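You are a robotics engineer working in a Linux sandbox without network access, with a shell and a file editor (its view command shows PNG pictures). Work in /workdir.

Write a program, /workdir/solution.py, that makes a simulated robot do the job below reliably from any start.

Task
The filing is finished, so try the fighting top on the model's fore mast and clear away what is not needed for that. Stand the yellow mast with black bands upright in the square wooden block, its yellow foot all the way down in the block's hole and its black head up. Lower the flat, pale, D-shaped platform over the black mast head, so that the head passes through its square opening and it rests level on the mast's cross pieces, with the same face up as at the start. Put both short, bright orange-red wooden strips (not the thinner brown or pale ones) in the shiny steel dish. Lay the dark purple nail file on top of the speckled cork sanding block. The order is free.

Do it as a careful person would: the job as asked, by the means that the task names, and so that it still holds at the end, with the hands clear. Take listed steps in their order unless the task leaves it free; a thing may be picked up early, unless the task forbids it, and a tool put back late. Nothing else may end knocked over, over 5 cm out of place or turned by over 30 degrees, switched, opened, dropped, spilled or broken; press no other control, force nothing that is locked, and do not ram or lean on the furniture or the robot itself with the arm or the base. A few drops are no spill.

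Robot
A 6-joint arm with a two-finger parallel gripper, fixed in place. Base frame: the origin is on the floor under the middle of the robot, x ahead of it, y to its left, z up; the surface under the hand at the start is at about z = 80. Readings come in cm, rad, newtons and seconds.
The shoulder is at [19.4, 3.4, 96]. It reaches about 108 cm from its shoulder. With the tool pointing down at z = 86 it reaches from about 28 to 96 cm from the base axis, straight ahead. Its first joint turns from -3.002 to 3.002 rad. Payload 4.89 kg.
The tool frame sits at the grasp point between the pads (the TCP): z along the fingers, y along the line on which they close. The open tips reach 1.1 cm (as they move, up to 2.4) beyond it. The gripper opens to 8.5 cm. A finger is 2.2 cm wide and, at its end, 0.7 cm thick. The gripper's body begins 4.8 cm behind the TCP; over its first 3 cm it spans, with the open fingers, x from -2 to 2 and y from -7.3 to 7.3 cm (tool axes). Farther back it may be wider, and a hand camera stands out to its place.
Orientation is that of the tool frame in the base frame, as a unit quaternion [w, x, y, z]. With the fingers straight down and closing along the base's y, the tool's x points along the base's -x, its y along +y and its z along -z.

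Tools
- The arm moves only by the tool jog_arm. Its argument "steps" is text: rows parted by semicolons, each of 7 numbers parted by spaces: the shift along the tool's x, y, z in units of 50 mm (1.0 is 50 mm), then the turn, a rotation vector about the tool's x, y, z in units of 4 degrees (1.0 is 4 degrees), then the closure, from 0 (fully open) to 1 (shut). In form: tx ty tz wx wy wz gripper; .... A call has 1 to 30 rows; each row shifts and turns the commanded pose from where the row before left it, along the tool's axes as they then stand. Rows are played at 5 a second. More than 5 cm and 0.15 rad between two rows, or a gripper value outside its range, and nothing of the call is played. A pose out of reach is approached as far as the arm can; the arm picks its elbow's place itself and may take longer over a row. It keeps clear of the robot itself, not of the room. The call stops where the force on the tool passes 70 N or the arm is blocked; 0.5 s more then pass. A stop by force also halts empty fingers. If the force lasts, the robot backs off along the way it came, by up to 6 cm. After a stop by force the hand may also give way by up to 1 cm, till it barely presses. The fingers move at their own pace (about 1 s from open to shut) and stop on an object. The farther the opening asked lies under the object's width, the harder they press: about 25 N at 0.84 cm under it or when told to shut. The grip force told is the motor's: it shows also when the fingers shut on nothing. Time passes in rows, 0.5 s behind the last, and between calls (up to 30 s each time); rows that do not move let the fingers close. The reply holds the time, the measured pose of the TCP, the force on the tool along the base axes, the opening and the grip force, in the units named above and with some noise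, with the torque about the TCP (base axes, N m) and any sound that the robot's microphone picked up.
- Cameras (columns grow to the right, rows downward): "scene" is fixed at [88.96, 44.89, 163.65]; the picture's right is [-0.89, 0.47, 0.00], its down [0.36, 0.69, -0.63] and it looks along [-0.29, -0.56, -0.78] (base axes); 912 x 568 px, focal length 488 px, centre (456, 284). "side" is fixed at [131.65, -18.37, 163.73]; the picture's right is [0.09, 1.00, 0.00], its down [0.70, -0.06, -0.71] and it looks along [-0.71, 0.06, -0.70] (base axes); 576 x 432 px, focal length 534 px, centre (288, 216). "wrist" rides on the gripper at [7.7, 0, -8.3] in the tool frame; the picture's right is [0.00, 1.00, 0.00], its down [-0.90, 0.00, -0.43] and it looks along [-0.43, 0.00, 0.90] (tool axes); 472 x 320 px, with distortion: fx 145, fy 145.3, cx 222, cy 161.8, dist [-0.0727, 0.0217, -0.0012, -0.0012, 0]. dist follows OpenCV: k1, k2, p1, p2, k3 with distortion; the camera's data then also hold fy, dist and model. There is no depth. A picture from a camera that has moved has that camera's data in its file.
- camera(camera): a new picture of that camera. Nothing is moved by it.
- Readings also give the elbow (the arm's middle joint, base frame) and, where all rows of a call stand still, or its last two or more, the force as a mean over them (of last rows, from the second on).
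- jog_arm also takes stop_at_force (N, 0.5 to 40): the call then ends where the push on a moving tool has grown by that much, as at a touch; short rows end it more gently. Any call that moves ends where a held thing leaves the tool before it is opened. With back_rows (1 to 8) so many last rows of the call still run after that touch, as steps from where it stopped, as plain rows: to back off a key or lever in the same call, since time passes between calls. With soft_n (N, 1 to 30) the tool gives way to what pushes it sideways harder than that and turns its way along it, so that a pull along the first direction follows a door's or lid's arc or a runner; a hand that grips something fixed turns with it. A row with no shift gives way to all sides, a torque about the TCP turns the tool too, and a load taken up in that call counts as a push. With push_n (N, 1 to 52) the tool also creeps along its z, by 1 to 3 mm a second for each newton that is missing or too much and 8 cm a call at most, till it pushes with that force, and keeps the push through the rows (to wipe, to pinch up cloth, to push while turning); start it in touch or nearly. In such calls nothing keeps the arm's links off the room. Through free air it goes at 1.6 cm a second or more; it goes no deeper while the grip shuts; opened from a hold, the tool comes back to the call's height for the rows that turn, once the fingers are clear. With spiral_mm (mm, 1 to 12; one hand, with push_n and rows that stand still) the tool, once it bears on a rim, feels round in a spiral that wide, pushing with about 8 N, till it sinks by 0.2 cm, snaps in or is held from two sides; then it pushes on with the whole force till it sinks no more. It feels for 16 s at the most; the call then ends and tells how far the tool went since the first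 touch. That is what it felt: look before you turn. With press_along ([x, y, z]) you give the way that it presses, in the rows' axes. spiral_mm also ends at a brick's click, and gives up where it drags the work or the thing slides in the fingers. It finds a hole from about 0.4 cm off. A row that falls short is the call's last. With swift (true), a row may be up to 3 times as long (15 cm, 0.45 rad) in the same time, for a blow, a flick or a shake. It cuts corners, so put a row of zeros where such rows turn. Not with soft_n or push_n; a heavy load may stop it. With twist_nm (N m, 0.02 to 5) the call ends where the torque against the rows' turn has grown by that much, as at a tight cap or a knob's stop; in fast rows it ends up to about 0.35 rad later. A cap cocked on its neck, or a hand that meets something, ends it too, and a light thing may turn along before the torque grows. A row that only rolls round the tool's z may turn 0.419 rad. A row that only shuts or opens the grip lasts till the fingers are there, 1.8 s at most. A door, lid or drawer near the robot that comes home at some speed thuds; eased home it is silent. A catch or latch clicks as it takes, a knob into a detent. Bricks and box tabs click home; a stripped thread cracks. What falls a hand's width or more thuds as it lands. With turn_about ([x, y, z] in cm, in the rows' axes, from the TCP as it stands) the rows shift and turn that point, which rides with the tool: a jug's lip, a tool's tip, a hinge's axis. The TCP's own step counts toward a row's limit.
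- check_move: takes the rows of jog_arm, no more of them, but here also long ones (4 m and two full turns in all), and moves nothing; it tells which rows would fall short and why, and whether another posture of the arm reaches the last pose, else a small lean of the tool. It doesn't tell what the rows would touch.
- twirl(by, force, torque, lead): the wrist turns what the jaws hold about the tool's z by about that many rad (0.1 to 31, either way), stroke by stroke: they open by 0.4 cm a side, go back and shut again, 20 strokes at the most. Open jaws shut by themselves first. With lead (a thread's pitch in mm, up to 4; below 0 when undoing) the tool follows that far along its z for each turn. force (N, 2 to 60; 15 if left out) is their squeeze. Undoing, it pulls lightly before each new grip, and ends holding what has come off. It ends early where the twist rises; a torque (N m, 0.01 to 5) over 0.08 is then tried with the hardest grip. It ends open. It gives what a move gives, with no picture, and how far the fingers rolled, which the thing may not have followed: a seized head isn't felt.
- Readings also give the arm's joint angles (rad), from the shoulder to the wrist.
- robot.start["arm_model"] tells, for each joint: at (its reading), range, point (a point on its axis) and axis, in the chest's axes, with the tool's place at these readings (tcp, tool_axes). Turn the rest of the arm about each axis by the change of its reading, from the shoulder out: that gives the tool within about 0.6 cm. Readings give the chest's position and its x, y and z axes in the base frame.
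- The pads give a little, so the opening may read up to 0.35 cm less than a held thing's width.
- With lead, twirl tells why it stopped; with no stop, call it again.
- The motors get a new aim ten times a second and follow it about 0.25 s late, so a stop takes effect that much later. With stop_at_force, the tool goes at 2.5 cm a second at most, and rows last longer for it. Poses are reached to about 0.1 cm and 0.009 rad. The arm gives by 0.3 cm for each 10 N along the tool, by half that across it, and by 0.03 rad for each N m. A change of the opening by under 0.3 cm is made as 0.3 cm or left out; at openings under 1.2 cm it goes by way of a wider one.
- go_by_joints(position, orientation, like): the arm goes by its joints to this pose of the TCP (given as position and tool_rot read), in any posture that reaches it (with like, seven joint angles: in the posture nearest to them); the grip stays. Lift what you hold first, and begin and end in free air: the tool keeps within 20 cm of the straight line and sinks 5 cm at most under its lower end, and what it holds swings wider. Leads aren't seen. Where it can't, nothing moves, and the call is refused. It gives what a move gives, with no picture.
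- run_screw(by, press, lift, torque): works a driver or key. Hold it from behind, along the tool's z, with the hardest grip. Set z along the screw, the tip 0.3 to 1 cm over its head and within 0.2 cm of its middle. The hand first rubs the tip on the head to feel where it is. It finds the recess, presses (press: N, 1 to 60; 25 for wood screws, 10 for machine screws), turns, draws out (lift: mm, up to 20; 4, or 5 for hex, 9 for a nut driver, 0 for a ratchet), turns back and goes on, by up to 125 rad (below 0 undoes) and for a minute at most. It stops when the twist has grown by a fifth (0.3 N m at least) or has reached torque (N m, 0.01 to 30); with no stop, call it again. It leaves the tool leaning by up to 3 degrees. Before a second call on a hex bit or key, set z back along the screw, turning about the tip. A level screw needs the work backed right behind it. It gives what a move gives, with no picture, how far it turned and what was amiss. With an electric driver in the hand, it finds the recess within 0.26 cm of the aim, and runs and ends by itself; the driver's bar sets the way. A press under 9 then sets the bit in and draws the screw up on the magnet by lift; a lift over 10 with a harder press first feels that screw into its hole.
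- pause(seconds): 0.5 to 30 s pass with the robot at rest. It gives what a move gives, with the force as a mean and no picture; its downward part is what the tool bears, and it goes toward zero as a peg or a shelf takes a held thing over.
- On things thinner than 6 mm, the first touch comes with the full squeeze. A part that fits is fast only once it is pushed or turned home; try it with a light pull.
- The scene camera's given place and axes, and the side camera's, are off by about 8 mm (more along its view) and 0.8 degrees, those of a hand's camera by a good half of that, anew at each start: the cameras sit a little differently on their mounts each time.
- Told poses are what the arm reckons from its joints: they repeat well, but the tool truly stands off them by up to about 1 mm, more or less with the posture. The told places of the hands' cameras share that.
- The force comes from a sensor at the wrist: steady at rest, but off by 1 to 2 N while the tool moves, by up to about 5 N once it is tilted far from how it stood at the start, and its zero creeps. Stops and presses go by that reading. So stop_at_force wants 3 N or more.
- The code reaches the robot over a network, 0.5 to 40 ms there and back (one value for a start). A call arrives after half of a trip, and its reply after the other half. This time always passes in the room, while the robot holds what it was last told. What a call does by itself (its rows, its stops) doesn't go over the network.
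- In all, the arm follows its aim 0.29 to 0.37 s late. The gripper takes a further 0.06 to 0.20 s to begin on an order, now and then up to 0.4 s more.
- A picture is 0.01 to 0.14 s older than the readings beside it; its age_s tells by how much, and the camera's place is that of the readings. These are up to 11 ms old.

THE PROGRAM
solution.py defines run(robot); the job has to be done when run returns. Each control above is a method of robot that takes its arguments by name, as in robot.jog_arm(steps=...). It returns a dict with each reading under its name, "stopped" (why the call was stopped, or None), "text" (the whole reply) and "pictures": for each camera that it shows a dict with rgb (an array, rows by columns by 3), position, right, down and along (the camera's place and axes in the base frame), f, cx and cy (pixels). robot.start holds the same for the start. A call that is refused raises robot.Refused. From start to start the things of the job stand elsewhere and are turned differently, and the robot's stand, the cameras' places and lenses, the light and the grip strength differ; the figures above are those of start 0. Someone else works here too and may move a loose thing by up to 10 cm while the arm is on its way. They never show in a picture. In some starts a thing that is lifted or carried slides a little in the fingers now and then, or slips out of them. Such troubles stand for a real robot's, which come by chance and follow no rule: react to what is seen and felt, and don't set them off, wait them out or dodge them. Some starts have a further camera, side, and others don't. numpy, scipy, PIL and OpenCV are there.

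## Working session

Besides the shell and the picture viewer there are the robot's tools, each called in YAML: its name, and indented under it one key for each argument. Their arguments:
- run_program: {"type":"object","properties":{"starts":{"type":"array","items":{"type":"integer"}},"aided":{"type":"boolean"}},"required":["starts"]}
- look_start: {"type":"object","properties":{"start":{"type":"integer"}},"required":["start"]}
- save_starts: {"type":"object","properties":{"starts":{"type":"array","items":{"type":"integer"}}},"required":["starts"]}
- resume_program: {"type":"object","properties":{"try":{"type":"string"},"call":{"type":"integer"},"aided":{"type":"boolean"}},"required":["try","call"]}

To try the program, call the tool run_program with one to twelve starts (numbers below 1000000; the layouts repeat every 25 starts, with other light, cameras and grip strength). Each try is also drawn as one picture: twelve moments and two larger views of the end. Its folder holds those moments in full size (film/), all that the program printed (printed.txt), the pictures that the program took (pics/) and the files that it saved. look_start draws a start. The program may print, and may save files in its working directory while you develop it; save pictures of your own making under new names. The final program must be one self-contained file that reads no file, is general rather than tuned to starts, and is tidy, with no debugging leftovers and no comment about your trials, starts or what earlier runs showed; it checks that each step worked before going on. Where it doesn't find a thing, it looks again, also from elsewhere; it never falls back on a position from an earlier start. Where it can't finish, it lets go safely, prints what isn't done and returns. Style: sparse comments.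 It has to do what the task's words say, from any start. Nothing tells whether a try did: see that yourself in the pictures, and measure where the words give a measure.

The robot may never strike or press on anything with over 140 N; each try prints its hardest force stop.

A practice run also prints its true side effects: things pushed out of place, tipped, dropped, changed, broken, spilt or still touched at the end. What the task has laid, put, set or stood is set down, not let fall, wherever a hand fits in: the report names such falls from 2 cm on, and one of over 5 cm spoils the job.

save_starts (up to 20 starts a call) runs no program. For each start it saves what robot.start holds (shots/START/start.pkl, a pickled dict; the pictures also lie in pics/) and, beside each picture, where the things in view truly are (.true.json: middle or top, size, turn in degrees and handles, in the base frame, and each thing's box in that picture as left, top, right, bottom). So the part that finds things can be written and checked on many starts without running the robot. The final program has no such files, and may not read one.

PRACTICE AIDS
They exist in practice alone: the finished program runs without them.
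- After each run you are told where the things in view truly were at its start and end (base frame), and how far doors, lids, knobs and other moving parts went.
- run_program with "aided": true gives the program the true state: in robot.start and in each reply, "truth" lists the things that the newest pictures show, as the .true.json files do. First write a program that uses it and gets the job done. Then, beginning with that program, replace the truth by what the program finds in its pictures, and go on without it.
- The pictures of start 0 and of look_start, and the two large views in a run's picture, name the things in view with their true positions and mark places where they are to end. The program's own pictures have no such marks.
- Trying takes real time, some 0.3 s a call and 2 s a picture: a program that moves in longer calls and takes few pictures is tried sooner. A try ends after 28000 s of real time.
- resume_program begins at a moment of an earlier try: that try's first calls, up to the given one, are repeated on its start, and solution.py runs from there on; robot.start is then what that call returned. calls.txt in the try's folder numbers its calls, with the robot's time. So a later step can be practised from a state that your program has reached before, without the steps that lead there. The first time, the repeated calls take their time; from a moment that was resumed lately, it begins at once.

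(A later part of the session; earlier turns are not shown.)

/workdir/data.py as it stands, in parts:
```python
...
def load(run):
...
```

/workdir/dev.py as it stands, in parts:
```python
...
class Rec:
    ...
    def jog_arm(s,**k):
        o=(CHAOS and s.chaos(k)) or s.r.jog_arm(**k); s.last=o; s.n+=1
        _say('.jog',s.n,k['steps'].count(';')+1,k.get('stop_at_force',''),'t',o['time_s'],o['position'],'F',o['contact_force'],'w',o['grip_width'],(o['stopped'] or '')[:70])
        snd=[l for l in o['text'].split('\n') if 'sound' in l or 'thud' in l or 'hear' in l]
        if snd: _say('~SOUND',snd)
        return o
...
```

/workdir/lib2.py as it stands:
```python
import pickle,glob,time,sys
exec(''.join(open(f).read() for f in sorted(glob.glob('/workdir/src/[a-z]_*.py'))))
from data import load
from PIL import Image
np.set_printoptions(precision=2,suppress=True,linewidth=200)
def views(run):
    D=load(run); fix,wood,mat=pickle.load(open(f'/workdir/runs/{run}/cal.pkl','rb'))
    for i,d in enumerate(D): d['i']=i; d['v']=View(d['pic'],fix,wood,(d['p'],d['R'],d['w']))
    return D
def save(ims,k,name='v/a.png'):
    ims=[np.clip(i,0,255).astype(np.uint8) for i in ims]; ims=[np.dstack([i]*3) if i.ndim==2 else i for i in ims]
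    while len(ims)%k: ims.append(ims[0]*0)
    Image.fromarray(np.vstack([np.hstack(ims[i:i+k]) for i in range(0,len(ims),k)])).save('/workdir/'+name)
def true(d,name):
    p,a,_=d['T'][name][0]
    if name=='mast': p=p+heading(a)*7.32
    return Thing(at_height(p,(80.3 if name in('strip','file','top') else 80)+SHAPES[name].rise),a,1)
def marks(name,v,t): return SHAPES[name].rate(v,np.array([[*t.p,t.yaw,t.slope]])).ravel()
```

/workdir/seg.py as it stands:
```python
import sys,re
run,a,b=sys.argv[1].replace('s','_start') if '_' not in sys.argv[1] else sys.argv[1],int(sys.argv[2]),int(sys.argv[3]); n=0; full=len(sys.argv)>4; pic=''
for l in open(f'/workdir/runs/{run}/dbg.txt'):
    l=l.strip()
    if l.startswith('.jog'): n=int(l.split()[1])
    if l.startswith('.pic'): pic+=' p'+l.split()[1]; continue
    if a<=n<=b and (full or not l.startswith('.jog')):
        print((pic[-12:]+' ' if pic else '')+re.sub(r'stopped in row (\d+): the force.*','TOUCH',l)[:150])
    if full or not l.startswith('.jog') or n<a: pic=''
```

```bash
cd /workdir && N=44 python3 notable.py 017
```

```text
017_start2 END t 1392.8 calls 749 cpu 59 cal 0.011 probes 10 park 0 Fmax 6 low {'confpale': 0.61}
     #31 [grip strip] ~FORCED strip [24.89, -50.01, 89.87]
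     #33 [grip strip] !! clear_strip Dropped it slipped out of the fingers
     #36 [grip strip] ~MOVED strip [ 32.1 -47.2  80.2] -44.0 0
     #38 [draw #39] > draw  #39 t79
     #61 [grip strip] !! clear_strip Dropped it slipped out of the fingers
     #64 [grip strip] ~MOVED strip [ 31.4 -47.2  80.2] 58.0 0
     #78 [grip strip] !! clear_strip Dropped it slipped out of the fingers
     #81 [grip strip] ~MOVED strip [ 25.  -48.9  81.1] 97.0 0
     #103 [grip strip] ~FORCED strip [30.61, -48.2, 90.01]
     #105 [grip strip] !! clear_strip Dropped it slipped out of the fingers
     #108 [grip strip] ~MOVED strip [ 39.2 -46.8  80.2] -99.0 90
     #130 [set_down #123] ~MOVED strip [ 22.9 -48.9  81.2] -80.0 90
     #146 [grip file] ~FORCED file [88.65, 3.76, 88.01]
     #148 [grip file] !! lay_file Dropped it slipped out of the fingers
     #151 [lay_file #150] ~MOVED file [83.2  5.5 83.2] -18.0 0
     #151 [lay_file #150] = inspect cork None
     #153 [sweep #152] = inspect cork None
     #155 [sweep #152] = inspect cork None
     #167 [sweep #156] = inspect cork None
     #167 [sweep #156] !! inspect Blocked no room for the arm
     #170 [sweep #156] = inspect cork None
     #194 [sweep #171] = inspect cork None
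     #197 [sweep #171] = inspect cork None
     #197 [sweep #171] !! inspect Blocked no room for the arm
     #199 [sweep #171] = inspect cork None
     #199 [sweep #171] !! lay_file Missing the sanding block was not found
     #206 [lay_file #201] = inspect cork None
     #208 [sweep #207] = inspect cork None
     #211 [sweep #207] = inspect cork None
     #224 [sweep #212] = inspect cork None
     #226 [sweep #212] = inspect cork None
     #226 [sweep #212] !! inspect Blocked no room for the arm
     #251 [sweep #227] = inspect cork None
     #253 [sweep #227] = inspect cork None
     #253 [sweep #227] !! inspect Blocked no room for the arm
     #253 [sweep #227] !! inspect Blocked no room for the arm
     #253 [sweep #227] !! lay_file Missing the sanding block was not found
     #253 [put_back #254] > put_back  #254 t478
     #272 [grip mast] ~FORCED mast [42.86, -27.53, 96.33]
     #274 [grip mast] !! come_to_block Trouble the arm met something (forced)
     #276 ~held mast err [ 2.2  -0.05  3.36] tilt 1 yaw -136.0
     #278 [stand_mast #275] !! sight_foot Dropped it slipped out of the fingers
     #281 [stand_mast #280] ~MOVED mast [ 59.2 -29.7  82.4] 58.0 83
     #301 ~held mast err [-0.81  0.08  0.99] tilt 9 yaw 132.0
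017_start4 END t 517.0 calls 275 cpu 22 cal 0.012 probes 2 park 0 Fmax 6 low {'inspfile': 0.59}
     #31 [grip strip] ~FORCED strip [23.75, -26.72, 89.79]
     #33 [grip strip] !! clear_strip Dropped it slipped out of the fingers
     #36 [grip strip] ~MOVED strip [ 30.6 -27.9  80.2] 41.0 180
     #49 [grip strip] ~FORCED strip [26.06, -27.12, 89.88]
     #51 [grip strip] !! clear_strip Dropped it slipped out of the fingers
     #54 [grip strip] ~MOVED strip [ 25.2 -26.7  81.1] 55.0 180
     #70 [grip file] ~FORCED file [86.89, 12.42, 89.76]
     #72 [grip file] !! lay_file Dropped it slipped out of the fingers
     #75 [lay_file #74] ~MOVED file [80.1  2.8 80.3] 18.0 11
     #93 ~held file err [-0.32 -0.03 -0.21] tilt 11 yaw 43.0
     #119 [grip mast] ~FORCED mast [54.37, -6.67, 95.82]
     #121 [grip mast] !! come_to_block Dropped it slipped out of the fingers
     #124 [stand_mast #123] ~MOVED mast [ 57.4 -10.2  81.8] 79.0 85
     #160 [seat_mast #156] ~MOVED mast [ 38.8 -24.9  95.6] -135.0 1
     #178 [grip top] ~FORCED top [54.02, -15.29, 116.68]
     #180 [grip top] !! find_head Dropped it slipped out of the fingers
     #183 [fit_top #182] ~MOVED top [58.8 -9.4 80.2] -129.0 0
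     #208 [set_down #199] ~MOVED top [ 38.9 -24.7 105.2] -135.0 0
     #224 [sweep #220] !! inspect Blocked no room for the arm
017_start8 END t 854.3 calls 486 cpu 46 cal 0.017 probes 1 park 0 Fmax 25 low {'confstrip': 0.62}
     #31 [grip strip] ~FORCED strip [31.91, -52.95, 89.85]
     #33 [grip strip] !! clear_strip Dropped it slipped out of the fingers
     #36 [grip strip] ~MOVED strip [ 40.8 -50.7  80.2] 116.0 0
     #49 [grip strip] ~FORCED strip [16.38, -56.51, 89.89]
     #51 [grip strip] !! clear_strip Dropped it slipped out of the fingers
     #54 [grip strip] ~MOVED strip [ 22.1 -55.3  83.1] 103.0 0
     #54 [grip strip] = inspect dish None
     #56 [sweep #55] = inspect dish None
     #56 [sweep #55] !! inspect Blocked no room for the arm
     #68 [sweep #57] = inspect dish None
     #68 [sweep #57] !! inspect Blocked no room for the arm
     #68 [sweep #57] !! inspect Blocked no room for the arm
     #92 [sweep #69] = inspect dish None
     #94 [sweep #69] = inspect dish None
     #94 [sweep #69] !! inspect Blocked no room for the arm
     #96 [sweep #69] = inspect dish None
     #96 [sweep #69] !! strips_cleared Missing the dish was not found
     #99 [sweep #69] = inspect dish None
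     #101 [sweep #100] = inspect dish None
     #103 [sweep #100] = inspect dish None
     #115 [sweep #104] = inspect dish None
     #115 [sweep #104] !! inspect Blocked no room for the arm
     #115 [sweep #104] !! inspect Blocked no room for the arm
     #139 [sweep #116] = inspect dish None
     #141 [sweep #116] = inspect dish None
     #141 [sweep #116] !! inspect Blocked no room for the arm
     #143 [sweep #116] = inspect dish None
     #143 [sweep #116] !! strips_cleared Missing the dish was not found
     #143 [put_back #144] > put_back  #144 t242
     #159 [grip file] ~FORCED file [83.8, -20.41, 89.89]
     #161 [grip file] !! lay_file Dropped it slipped out of the fingers
     #164 [lay_file #163] ~MOVED file [ 80.4 -23.5  80.5] -54.0 1
     #181 [grip file] !! grip Trouble the fingers missed the nail file
     #227 [grip mast] ~FORCED mast [42.97, -27.54, 96.27]
     #229 [grip mast] !! come_to_block Trouble the arm met something (forced)
     #231 ~held mast err [3.76 0.01 1.96] tilt 7 yaw -139.0
     #233 F25 stand_mast #230
     #233 [stand_mast #230] !! sight_foot Trouble the arm met something (None)
     #235 ~held mast err [2.85 0.04 0.61] tilt 14 yaw -146.0
     #237 ~held mast err [2.8  0.   0.67] tilt 14 yaw -147.0
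     #239 F25 stand_mast #234
     #239 [stand_mast #234] !! sight_foot Trouble the arm met something (None)
     #240 [put_back #240] > put_back  #240 t425
     #285 [fit_top #284] = inspect top None
017_start13 END t 1018.0 calls 637 cpu 65 cal 0.011 probes 0 park 0 Fmax 4 low {'confstrip': 0.56, 'inspfile': 0.61}
     #31 [grip strip] ~FORCED strip [24.7, -46.63, 89.88]
     #33 [grip strip] !! clear_strip Dropped it slipped out of the fingers
     #36 [grip strip] ~MOVED strip [ 29.  -45.3  80.2] -59.0 0
     #43 [draw #44] > draw  #44 t93
     #65 [grip strip] ~FORCED strip [20.13, -46.73, 87.79]
     #67 [grip strip] !! clear_strip Dropped it slipped out of the fingers
     #70 [grip strip] ~MOVED strip [ 22.2 -45.9  81.1] -65.0 0
     #83 [sweep #78] = inspect strip None
     #96 [grip strip] !! pick Dropped it slipped out of the fingers
     #112 [grip strip] !! pick Dropped it slipped out of the fingers
     #137 [set_down #130] ~MOVED strip [ 20.2 -45.8  81.1] 110.0 0
     #153 [grip file] ~FORCED file [75.56, -18.2, 89.92]
     #155 [grip file] !! lay_file Dropped it slipped out of the fingers
     #158 [lay_file #157] ~MOVED file [ 72.  -21.   80.9] -42.0 26
     #175 [grip file] !! pick Dropped it slipped out of the fingers
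     #196 ~held file err [ 0.35 -0.03 -0.35] tilt 21 yaw 65.0
     #204 [set_down #197] ~MOVED file [70.8 11.2 83.2] 65.0 0
     #227 [grip mast] ~FORCED mast [35.9, -30.71, 93.64]
     #230 [grip mast] !! sight_foot Dropped it slipped out of the fingers
     #233 [stand_mast #232] ~MOVED mast [ 48.3 -18.5  83.5] 45.0 96
     #239 [take_mast #236] = inspect mast None
     #245 [sweep #240] = inspect mast None
     #247 [sweep #240] = inspect mast None
     #259 [sweep #248] = inspect mast None
     #263 [sweep #248] = inspect mast None
     #265 [sweep #248] = inspect mast None
     #289 [sweep #266] = inspect mast None
     #291 [sweep #266] = inspect mast None
     #293 [sweep #266] = inspect mast None
     #299 [sweep #266] = inspect mast None
     #299 [sweep #266] !! take_mast Missing the mast was not found
     #308 [take_mast #305] = inspect mast None
     #310 [sweep #309] = inspect mast None
     #312 [sweep #309] = inspect mast None
     #324 [sweep #313] = inspect mast None
     #326 [sweep #313] = inspect mast None
     #332 [sweep #313] = inspect mast None
     #356 [sweep #333] = inspect mast None
     #358 [sweep #333] = inspect mast None
     #360 [sweep #333] = inspect mast None
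     #362 [sweep #333] = inspect mast None
     #362 [sweep #333] !! take_mast Missing the mast was not found
     #362 [put_back #363] > put_back  #363 t628
     #364 [fit_top #364] !! fit_top Missing the mast does not stand
```

```bash
cd /workdir && python3 seg.py 017s2 262 420 | cut -c1-170; grep -n "force" runs/017_start2/dbg.txt | grep -v "as was asked" | grep -v "the force on" | head; cat runs/017_start2/calls.txt | sed -n 270,282p | cut -c1-300
```

```text
 p86 = confirm mast [66.91  0.55 81.17] 44.8 s0.90 ERR [0.15 0.13] -0.2
~FORCED mast [42.86, -27.53, 96.33]
!! come_to_block Trouble the arm met something (forced)
> stand_mast  #275 t521
 p87 ~held mast err [ 2.2  -0.05  3.36] tilt 1 yaw -136.0
= come_to_block  [ 42.31 -28.33  84.2 ] 225.1 s0.91 ERR [ 0.09 -0.04] 0.1
!! sight_foot Dropped it slipped out of the fingers
= mast_stands  False
> stand_mast  #280 t528
 p88 ~MOVED mast [ 59.2 -29.7  82.4] 58.0 83
= inspect block ([ 42.33 -28.27  84.2 ] 135.3 s0.97 ERR [0.07 0.03] 0.3, )
 p89 = inspect top ([ 76.11 -27.07  80.5 ] 229.2 s0.97 ERR [ 0.04 -0.09] 0.2, )
> take_mast  #284 t536
 p90 p91 p92 = inspect mast ([ 52.94 -25.72  81.62] 148.0 s0.84 slope -1.1 ERR [ 0.1  -0.06] 0.0, )
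> pick mast #290 t552
= choose_grasp mast Grasp[0.   0.   0.7  1.08 3.4  0.  ]
> grip mast #290 t552
 p93 = confirm mast [ 53.09 -25.87  81.62] 147.6 s0.90 slope -1.1 ERR [-0.1   0.04] -0.4
 p94 ~held mast err [-0.81  0.08  0.99] tilt 9 yaw 132.0
= come_to_block  [ 42.3  -28.34  84.2 ] 225.0 s0.97 ERR [ 0.1  -0.04] -0.0
 p95 ~held mast err [-0.82 -0.01  1.02] tilt 9 yaw 131.0
= foot_on_block  [ 43.04 -30.61  84.2 ]
 p96 ~held mast err [-0.22 -0.04  0.04] tilt 0 yaw 131.0
= foot_on_block  [ 43.83 -26.83  84.2 ]
= sight_foot  [ 42.29 -28.37  84.2 ] 225.0 s0.97 ERR [ 0.13 -0.03] -0.0
> feel_for_hole  #309 t589
= feel_for_hole  False
 p97 ~held mast err [-0.12  0.    0.23] tilt 0 yaw 131.0
= come_to_block  [ 42.29 -28.32  84.2 ] 222.3 s0.97 ERR [ 0.1  -0.06] -2.7
 p98 ~held mast err [-0.22 -0.05  0.24] tilt 0 yaw 128.0
= foot_on_block  [ 43.87 -29.9   84.2 ]
 p99 ~held mast err [-0.2  -0.08  0.19] tilt 0 yaw 128.0
= foot_on_block  [ 43.97 -26.89  84.2 ]
= sight_foot  [ 42.27 -28.36  84.2 ] 222.3 s0.97 ERR [ 0.14 -0.04] -2.7
> feel_for_hole  #346 t640
= feel_for_hole  True
> seat_mast  #349 t645
 p100 ~MOVED mast [ 42.4 -28.2  95.6] 133.0 0
= band_shift  (-0.130, 0.584)
= band_shift  (-0.110, 0.584)
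= top_on_mast  None
 p101 = find_head  [ 42.3  -28.17 109.8 ] 0.0 s0.97 ERR [-0.1   0.03] -43.0
= mast_stands  True
= top_fitted  False
> fit_top  #358 t662
= top_on_mast  None
 p102 = inspect top ([ 76.18 -27.07  80.5 ] 229.0 s0.97 ERR [-0.01 -0.03] 0.0, )
> pick top #360 t665
= choose_grasp top Grasp[0.   4.71 0.   5.7  6.8  0.  ]
> grip top #360 t665
 p103 = confirm top [ 76.14 -27.07  80.5 ] 229.5 s1.00 ERR [ 0.02 -0.06] 0.5
~FORCED top [66.05, -16.38, 89.92]
!! fit_top Dropped it slipped out of the fingers
= top_fitted  False
> fit_top  #374 t688
= top_on_mast  None
 p104 ~MOVED top [ 72.5 -23.   80.6] -131.0 2
= inspect top ([ 72.46 -23.06  80.5 ] 228.6 s0.97 ERR [0.08 0.01] -0.4, )
> pick top #376 t691
= choose_grasp top Grasp[0.   4.71 0.   5.7  6.8  0.  ]
> grip top #376 t691
 p105 = confirm top [ 72.5  -23.03  80.5 ] 228.9 s0.99 ERR [0.03 0.02] -0.1
~SOUND ['heard: thud']
!! find_head Dropped it slipped out of the fingers
= top_fitted  False
> fit_top  #390 t718
= top_on_mast  None
 p106 ~MOVED top [ 56.1 -21.7  80.2] -133.0 0
= inspect top ([ 56.12 -21.7   80.2 ] 227.2 s0.87 ERR [-0.02  0.02] 0.2, )
> pick top #392 t721
= choose_grasp top Grasp[1.   0.   0.7  7.4  8.15 2.9 ]
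> grip top #392 t721
 p107 = confirm top [ 56.08 -21.7   80.2 ] 226.4 s0.96 ERR [ 0.01 -0.01] -0.6
 p108 ~held top err [-0.04  0.04 -0.02] tilt 0 yaw -138.0
= find_head  [ 42.46 -28.06 109.8 ] 0.0 s0.91 ERR [0.06 0.14] -43.0
> set_down  #406 t748
 p109 ~MOVED top [ 42.5 -28.1 105.2] -138.0 0
= top_on_mast  [ 42.31 -28.14 105.2 ] 402.7 s0.78
= top_fitted  True
 p110 = inspect dish ([ 24.03 -49.11  82.9 ] 0.0 s0.88 ERR [-0.07 -0.01] -43.0, )
= count_strips  2
= strips_cleared  True
= file_laid  False
> lay_file  #420 t773
430:  .jog 274 5  t 519.5 [42.86, -27.53, 96.33] F [2.9, -2.0, 1.2] w 1.09 forced
431: !! come_to_block Trouble the arm met something (forced)
270 507.6 s jog_arm
271 508.7 s jog_arm
272 515.5 s jog_arm
273 517.6 s jog_arm
274 519.5 s jog_arm
275 521.2 s jog_arm
276 523.1 s jog_arm
277 523.1 s camera
278 524.5 s jog_arm
279 526.2 s jog_arm
280 528.3 s jog_arm
281 532.5 s jog_arm
282 532.5 s camera
```

```bash
cd /workdir && sed -n 424,445p runs/017_start2/dbg.txt | cut -c1-200; grep -v "^ *\.jog.* w [0-9.]* *$" runs/017_start2/dbg.txt | grep "\.jog" | grep -v "the force on the tool gr\|left the tool" | awk '{$2=$2};1' | cut -c1-220 | awk -F' w ' '{print $2}' | sed 's/^[0-9.]* //; s/row [0-9]*/row/' | sort | uniq -c | sort -rn | head
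```

```text
    .jog 268 16 3.0 t 504.7 [66.4, 0.29, 82.5] F [2.9, -1.9, 2.3] w 3.4 stopped in row 9: the force on the tool changed by as much as was aske
    .jog 269 2  t 505.9 [66.4, 0.28, 82.51] F [2.7, -2.0, 1.9] w 3.4 
    .jog 270 2  t 507.6 [66.39, 0.2, 82.59] F [3.6, -3.2, 3.9] w 1.09 
   .jog 271 2  t 508.7 [66.38, 0.26, 85.46] F [2.8, -1.9, 0.4] w 1.09 
  .jog 272 30  t 515.5 [45.52, -24.42, 96.23] F [2.9, -2.1, 1.0] w 1.09 
  ~FORCED mast [42.86, -27.53, 96.33]
  .jog 274 5  t 519.5 [42.86, -27.53, 96.33] F [2.9, -2.0, 1.2] w 1.09 forced
 !! come_to_block Trouble the arm met something (forced)
.jog 275 5  t 521.2 [42.82, -27.52, 100.34] F [3.0, -2.4, 0.9] w 1.09 
> stand_mast  #275 t521
  .jog 276 5  t 523.1 [42.95, -27.6, 96.32] F [2.6, -2.0, 1.4] w 1.09 
  .pic 87
  ~held mast err [ 2.2  -0.05  3.36] tilt 1 yaw -136.0
 = come_to_block  [ 42.31 -28.33  84.2 ] 225.1 s0.91 ERR [ 0.09 -0.04] 0.1
  .jog 278 5  t 524.5 [42.98, -30.72, 93.83] F [2.9, -2.1, 1.1] w 0.0 stopped in row 5: the held thing left the tool; the commanded pose is 
 !! sight_foot Dropped it slipped out of the fingers
.jog 279 5  t 526.2 [42.95, -30.73, 97.78] F [3.2, -2.2, 0.8] w 0.0 
.jog 280 1  t 528.3 [42.95, -30.73, 97.78] F [3.3, -2.0, 0.9] w 8.48 
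= mast_stands  False
> stand_mast  #280 t528
  .jog 281 17  t 532.5 [42.34, -28.28, 95.17] F [0.4, -0.6, -0.2] w 8.48 
  .pic 88
     15 stopped in row: the force on the tool changed by as much as was aske
     12 stopped in row: the force on the tool changed by as much as was ask
      1 stopped in row: the force on the tool passed its limit at 121 N (th
      1 stopped in row: the force on the tool passed its limit at 110 N (th
      1 forced
```

```bash
cd /workdir && grep -n -B9 -A6 "passed its limit" runs/017_start2/dbg.txt | cut -c1-230; grep -l "passed its limit" runs/*/dbg.txt
```

```text
728- = inspect cork None
729-  .jog 474 7  t 886.1 [3.93, -44.01, 97.98] F [0.8, -0.9, -0.8] w 8.28 
730-  .pic 135
731- = inspect cork None
732-!! lay_file Missing the sanding block was not found
733-.jog 476 1  t 887.0 [3.93, -44.01, 97.98] F [0.7, -0.9, -0.9] w 8.28 
734-= file_laid  False
735-> lay_file  #476 t887
736-  .jog 477 30  t 888.1 [3.95, -44.01, 98.68] F [0.7, -1.0, -0.3] w 8.28 
737:  .jog 478 12  t 890.8 [6.19, -51.7, 81.07] F [0.3, 0.3, 2.2] w 8.57 stopped in row 11: the force on the tool passed its limit at 110 N (th
738: !! inspect Trouble the arm met something (stopped in row 11: the force on the tool passed its limit at 110 N (the readings are from after the stop); the commanded pose is now the measured one)
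739-.jog 479 5  t 892.5 [6.22, -51.68, 84.99] F [1.2, -0.7, -1.0] w 8.52 
740-.jog 480 1  t 893.4 [6.22, -51.68, 84.98] F [1.1, -0.9, -0.9] w 8.52 
741-= file_laid  False
742-> lay_file  #480 t893
743-  .jog 481 30  t 900.3 [63.48, -8.55, 116.56] F [0.7, -0.9, -0.8] w 8.52 
744-  .jog 482 16  t 904.2 [82.65, 5.83, 93.81] F [1.0, -0.4, -0.3] w 8.52 
--
1014- = inspect cork None
1015-  .jog 682 5  t 1267.2 [4.3, -43.77, 97.78] F [0.9, -0.7, -1.5] w 8.52 
1016-  .pic 225
1017- = inspect cork None
1018-!! lay_file Missing the sanding block was not found
1019-.jog 684 1  t 1268.2 [4.29, -43.77, 97.79] F [0.9, -0.7, -1.4] w 8.52 
1020-= file_laid  False
1021-> lay_file  #684 t1268
1022-  .jog 685 30  t 1269.2 [4.29, -43.77, 97.79] F [1.0, -0.6, -1.3] w 8.52 
1023:  .jog 686 12  t 1271.8 [5.7, -51.53, 81.1] F [0.9, 0.0, 2.0] w 8.57 stopped in row 11: the force on the tool passed its limit at 121 N (th
1024: !! inspect Trouble the arm met something (stopped in row 11: the force on the tool passed its limit at 121 N (the readings are from after the stop); the commanded pose is now the measured one)
1025-.jog 687 5  t 1273.5 [5.72, -51.54, 84.98] F [1.2, -1.1, -0.8] w 8.52 
1026-.jog 688 1  t 1274.5 [5.72, -51.54, 84.98] F [1.2, -1.0, -0.8] w 8.52 
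1027-= file_laid  False
1028-> lay_file  #688 t1274
1029-  .jog 689 30  t 1281.3 [63.27, -8.62, 116.72] F [0.5, -0.5, -1.0] w 8.52 
1030-  .jog 690 16  t 1285.2 [82.62, 5.82, 94.03] F [1.3, -0.8, -1.3] w 8.52 
runs/011_start5/dbg.txt
runs/011_start6/dbg.txt
runs/011_start8/dbg.txt
runs/017_start2/dbg.txt
```

```bash
cd /workdir && cat exlib.py | head -40; ls runs/017_start2 | head -20; sed -n 472,482p runs/017_start2/calls.txt; grep -n "passed its limit" runs/011_start[568]/dbg.txt | cut -c1-200 | head -5; python3 seg.py 017s2 468 478 f
```

```text
import numpy as np, pickle, time
from scipy.spatial.transform import Rotation as Rot
D=np.radians
def Rq(q): return Rot.from_quat([q[1],q[2],q[3],q[0]]).as_matrix()
def down(yaw, pitch=0.0):
    x=np.array([np.cos(yaw),np.sin(yaw),0]); z=np.array([0,0,-1.]); R=np.c_[x,np.cross(z,x),z]
    return R@Rot.from_rotvec([0,pitch,0]).as_matrix()
class A:
    def __init__(s,robot):
        s.r=robot; s.g=0.0; s.log=[]; s.upd(robot.start); s.p=s.mp.copy(); s.R=s.mR.copy()
    def upd(s,o):
        s.o=o; s.mp=np.array(o['position'],float); s.mR=Rq(o['tool_rot']); return o
    def rows(s,p,R,g,step=4.0,ang=0.13):
        w=Rot.from_matrix(s.R.T@R).as_rotvec(); d=np.array(p)-s.p
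        n=max(1,int(np.ceil(max(np.linalg.norm(d)/step,np.linalg.norm(w)/ang))))
        out=[];Rk=s.R
        for k in range(n):
            out.append([*(Rk.T@d/n/5),*(np.degrees(w)/n/4),g]); Rk=Rk@Rot.from_rotvec(w/n).as_matrix()
        return out
    def fmt(s,rows): return '; '.join(' '.join('%.6f'%v for v in r) for r in rows)
    def jog(s,rows,**k):
        p0=s.p.copy()
        o=s.upd(s.r.jog_arm(steps=s.fmt(rows),**k))
        for r in rows:
            s.p=s.p+s.R@np.array(r[:3])*5; s.R=s.R@Rot.from_rotvec(D(np.array(r[3:6])*4)).as_matrix()
        if o['stopped'] or 'push_n' in k:
            d=s.p-p0
            s.p=p0+d*((s.mp-p0)@d)/(d@d) if d@d>1e-6 else s.mp.copy()
        print('jog',len(rows),k,'t',o['time_s'],o['position'],'err',np.round(s.mp-s.p,2),np.round(np.degrees(Rot.from_matrix(s.mR@s.R.T).as_rotvec()),2),'F',o['contact_force'],o['ft_torque'],'w',o['grip_width'],o['grasp_force'],(o['stopped'] or '')[:60])
        if o['stopped'] and 'as much as was asked' not in o['stopped'] and 'push_n' not in k:
            s.save(); raise RuntimeError(o['stopped'])
        return o
    def go(s,p,R=None,g=None,step=4.0,still=1,**k):
        if g is not None: s.g=g
        R=s.R if R is None else R
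        rows=s.rows(p,R,s.g,step)+[[0]*6+[s.g]]*still
        for i in range(0,len(rows),30): 
            o=s.jog(rows[i:i+30],**k)
            if o['stopped']: break
        return o
cal.pkl
calls.txt
dbg.txt
film
film.png
log.pkl
pics
printed.txt
solution.py
472 885.1 s jog_arm
473 885.1 s camera
474 886.1 s jog_arm
475 886.1 s camera
476 887.0 s jog_arm
477 888.1 s jog_arm
478 890.8 s jog_arm
479 892.5 s jog_arm
480 893.4 s jog_arm
481 900.3 s jog_arm
482 904.2 s jog_arm
runs/011_start5/dbg.txt:69:   .jog 44 2  t 85.7 [71.07, -26.62, 82.96] F [-0.7, -0.1, 0.3] w 0.0 stopped in row 2: the force on the tool passed its limit at 90 N (the 
runs/011_start5/dbg.txt:70:  !! grip Trouble the arm met something (stopped in row 2: the force on the tool passed its limit at 90 N (the readings are from after the stop); the commanded pose is now t
runs/011_start5/dbg.txt:551:   .jog 344 2  t 629.6 [72.62, -51.81, 83.09] F [-1.5, 1.0, 6.2] w 0.0 stopped in row 1: the force on the tool passed its limit at 70 N (the 
runs/011_start5/dbg.txt:552:  !! grip Trouble the arm met something (stopped in row 1: the force on the tool passed its limit at 70 N (the readings are from after the stop); the commanded pose is now 
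runs/011_start6/dbg.txt:171:   .jog 109 2  t 210.7 [75.91, -39.52, 83.0] F [-0.7, 1.0, 1.8] w 0.0 stopped in row 2: the force on the tool passed its limit at 70 N (the 
.jog 469 30  t 879.9 [27.49, -70.74, 105.92] F [0.6, -0.5, -1.0] w 8.28
.jog 470 6  t 881.8 [26.77, -71.93, 101.02] F [1.0, -1.0, -0.4] w 8.28
 p133 = inspect cork None
.jog 472 14  t 885.1 [3.92, -43.99, 97.98] F [0.6, -0.9, -0.8] w 8.28
 p134 = inspect cork None
.jog 474 7  t 886.1 [3.93, -44.01, 97.98] F [0.8, -0.9, -0.8] w 8.28
 p135 = inspect cork None
!! lay_file Missing the sanding block was not found
.jog 476 1  t 887.0 [3.93, -44.01, 97.98] F [0.7, -0.9, -0.9] w 8.28
= file_laid  False
> lay_file  #476 t887
.jog 477 30  t 888.1 [3.95, -44.01, 98.68] F [0.7, -1.0, -0.3] w 8.28
.jog 478 12  t 890.8 [6.19, -51.7, 81.07] F [0.3, 0.3, 2.2] w 8.57 TOUCH
!! inspect Trouble the arm met something (TOUCH
```

```bash
cd /workdir && cp solution.py /tmp/sol_chaos.py && cat > solution.py <<'E'
def run(robot):
    print(robot.start.keys())
    print(robot.start["text"])
    r = robot.check_move(steps="0 0 -0.14 0 0 0 0; 0 0 -0.28 0 0 0 0; 0 0 -0.4 0 0 0 0;0 0 -0.4 0 0 0 0")
    print(r["text"])
    r = robot.jog_arm(steps="0 0 -0.14 0 0 0 0; 0 0 -0.28 0 0 0 0; 0 0 -0.4 0 0 0 0;0 0 -0.4 0 0 0 0")
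    print(r["text"], r["stopped"], r.keys())
E
python3 -W ignore - <<'E'
from lib2 import *
D=load('017_start2')
for i in (133,134,135): print(D[i]['p'],D[i]['R'],D[i].keys())
L=pickle.load(open('runs/017_start2/log.pkl','rb'))
for i in (133,134,135): print(L[i][3]['text'] if 'text' in L[i][3] else L[i][3])
print(L[0][3].keys())
E
```

```text
[ 26.77 -71.93 101.02] [[-0.56  0.83 -0.  ]
 [ 0.83  0.56  0.  ]
 [ 0.   -0.   -1.  ]] dict_keys(['tag', 'cam', 'pic', 'T', 'seen', 'truth', 'last', 'p', 'R', 'w'])
[  3.92 -43.99  97.98] [[-0.73  0.68  0.  ]
 [ 0.68  0.73 -0.  ]
 [-0.   -0.   -1.  ]] dict_keys(['tag', 'cam', 'pic', 'T', 'seen', 'truth', 'last', 'p', 'R', 'w'])
[  3.93 -44.01  97.98] [[-0.73  0.68  0.  ]
 [ 0.68  0.73 -0.  ]
 [-0.    0.   -1.  ]] dict_keys(['tag', 'cam', 'pic', 'T', 'seen', 'truth', 'last', 'p', 'R', 'w'])
time_s: 881.8
position: [26.77, -71.93, 101.02]
tool_rot: [-0.002, 0.47, 0.883, 0.0]
contact_force: [1.0, -1.0, -0.4]
ft_torque: [0.15, 0.08, 0.0]
grip_width: 8.28
grasp_force: 0.1
joint angles: [-1.468, 0.625, 0.0, 1.079, 1.702, 1.574, -0.489]
elbow: [9.21, -24.69, 130.5]
joints allow a turn about the tool's z of: [3.491, -2.443]
chest position: [0.0, -0.0, 96.01]
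chest axes: [[1.0, 0.0, 0.0], [0.0, 1.0, 0.0], [0.0, 0.0, 1.0]]
time_s: 885.1
position: [3.92, -43.99, 97.98]
tool_rot: [0.002, 0.365, 0.931, -0.001]
contact_force: [0.6, -0.9, -0.8]
ft_torque: [0.14, 0.02, -0.01]
grip_width: 8.28
grasp_force: 0.0
joint angles: [-1.929, -0.089, 0.0, 2.086, 1.997, 1.567, -1.182]
elbow: [7.98, 3.3, 138.32]
out of reach, approached as far as the arm can: row 12 (row 12: the arm would meet the robot's body; short by 0.7 cm and 0.0 rad)
joints allow a turn about the tool's z of: [4.189, -1.745]
chest position: [0.0, -0.0, 96.01]
chest axes: [[1.0, 0.0, 0.0], [0.0, 1.0, 0.0], [0.0, 0.0, 1.0]]
time_s: 886.1
position: [3.93, -44.01, 97.98]
tool_rot: [0.001, 0.365, 0.931, 0.0]
contact_force: [0.8, -0.9, -0.8]
ft_torque: [0.14, 0.05, 0.0]
grip_width: 8.28
grasp_force: 0.0
joint angles: [-1.927, -0.089, 0.0, 2.084, 1.997, 1.569, -1.18]
elbow: [7.98, 3.3, 138.32]
out of reach, approached as far as the arm can: row 1 (row 1: the arm would meet the robot's body; short by 1.1 cm and 0.0 rad)
joints allow a turn about the tool's z of: [4.189, -1.745]
chest position: [0.0, -0.0, 96.01]
chest axes: [[1.0, 0.0, 0.0], [0.0, 1.0, 0.0], [0.0, 0.0, 1.0]]
dict_keys(['stopped', 'text', 'time_s', 'position', 'tool_rot', 'contact_force', 'ft_torque', 'grip_width', 'grasp_force', 'joint angles', 'elbow', "joints allow a turn about the tool's z of", 'chest position', 'chest axes'])
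```

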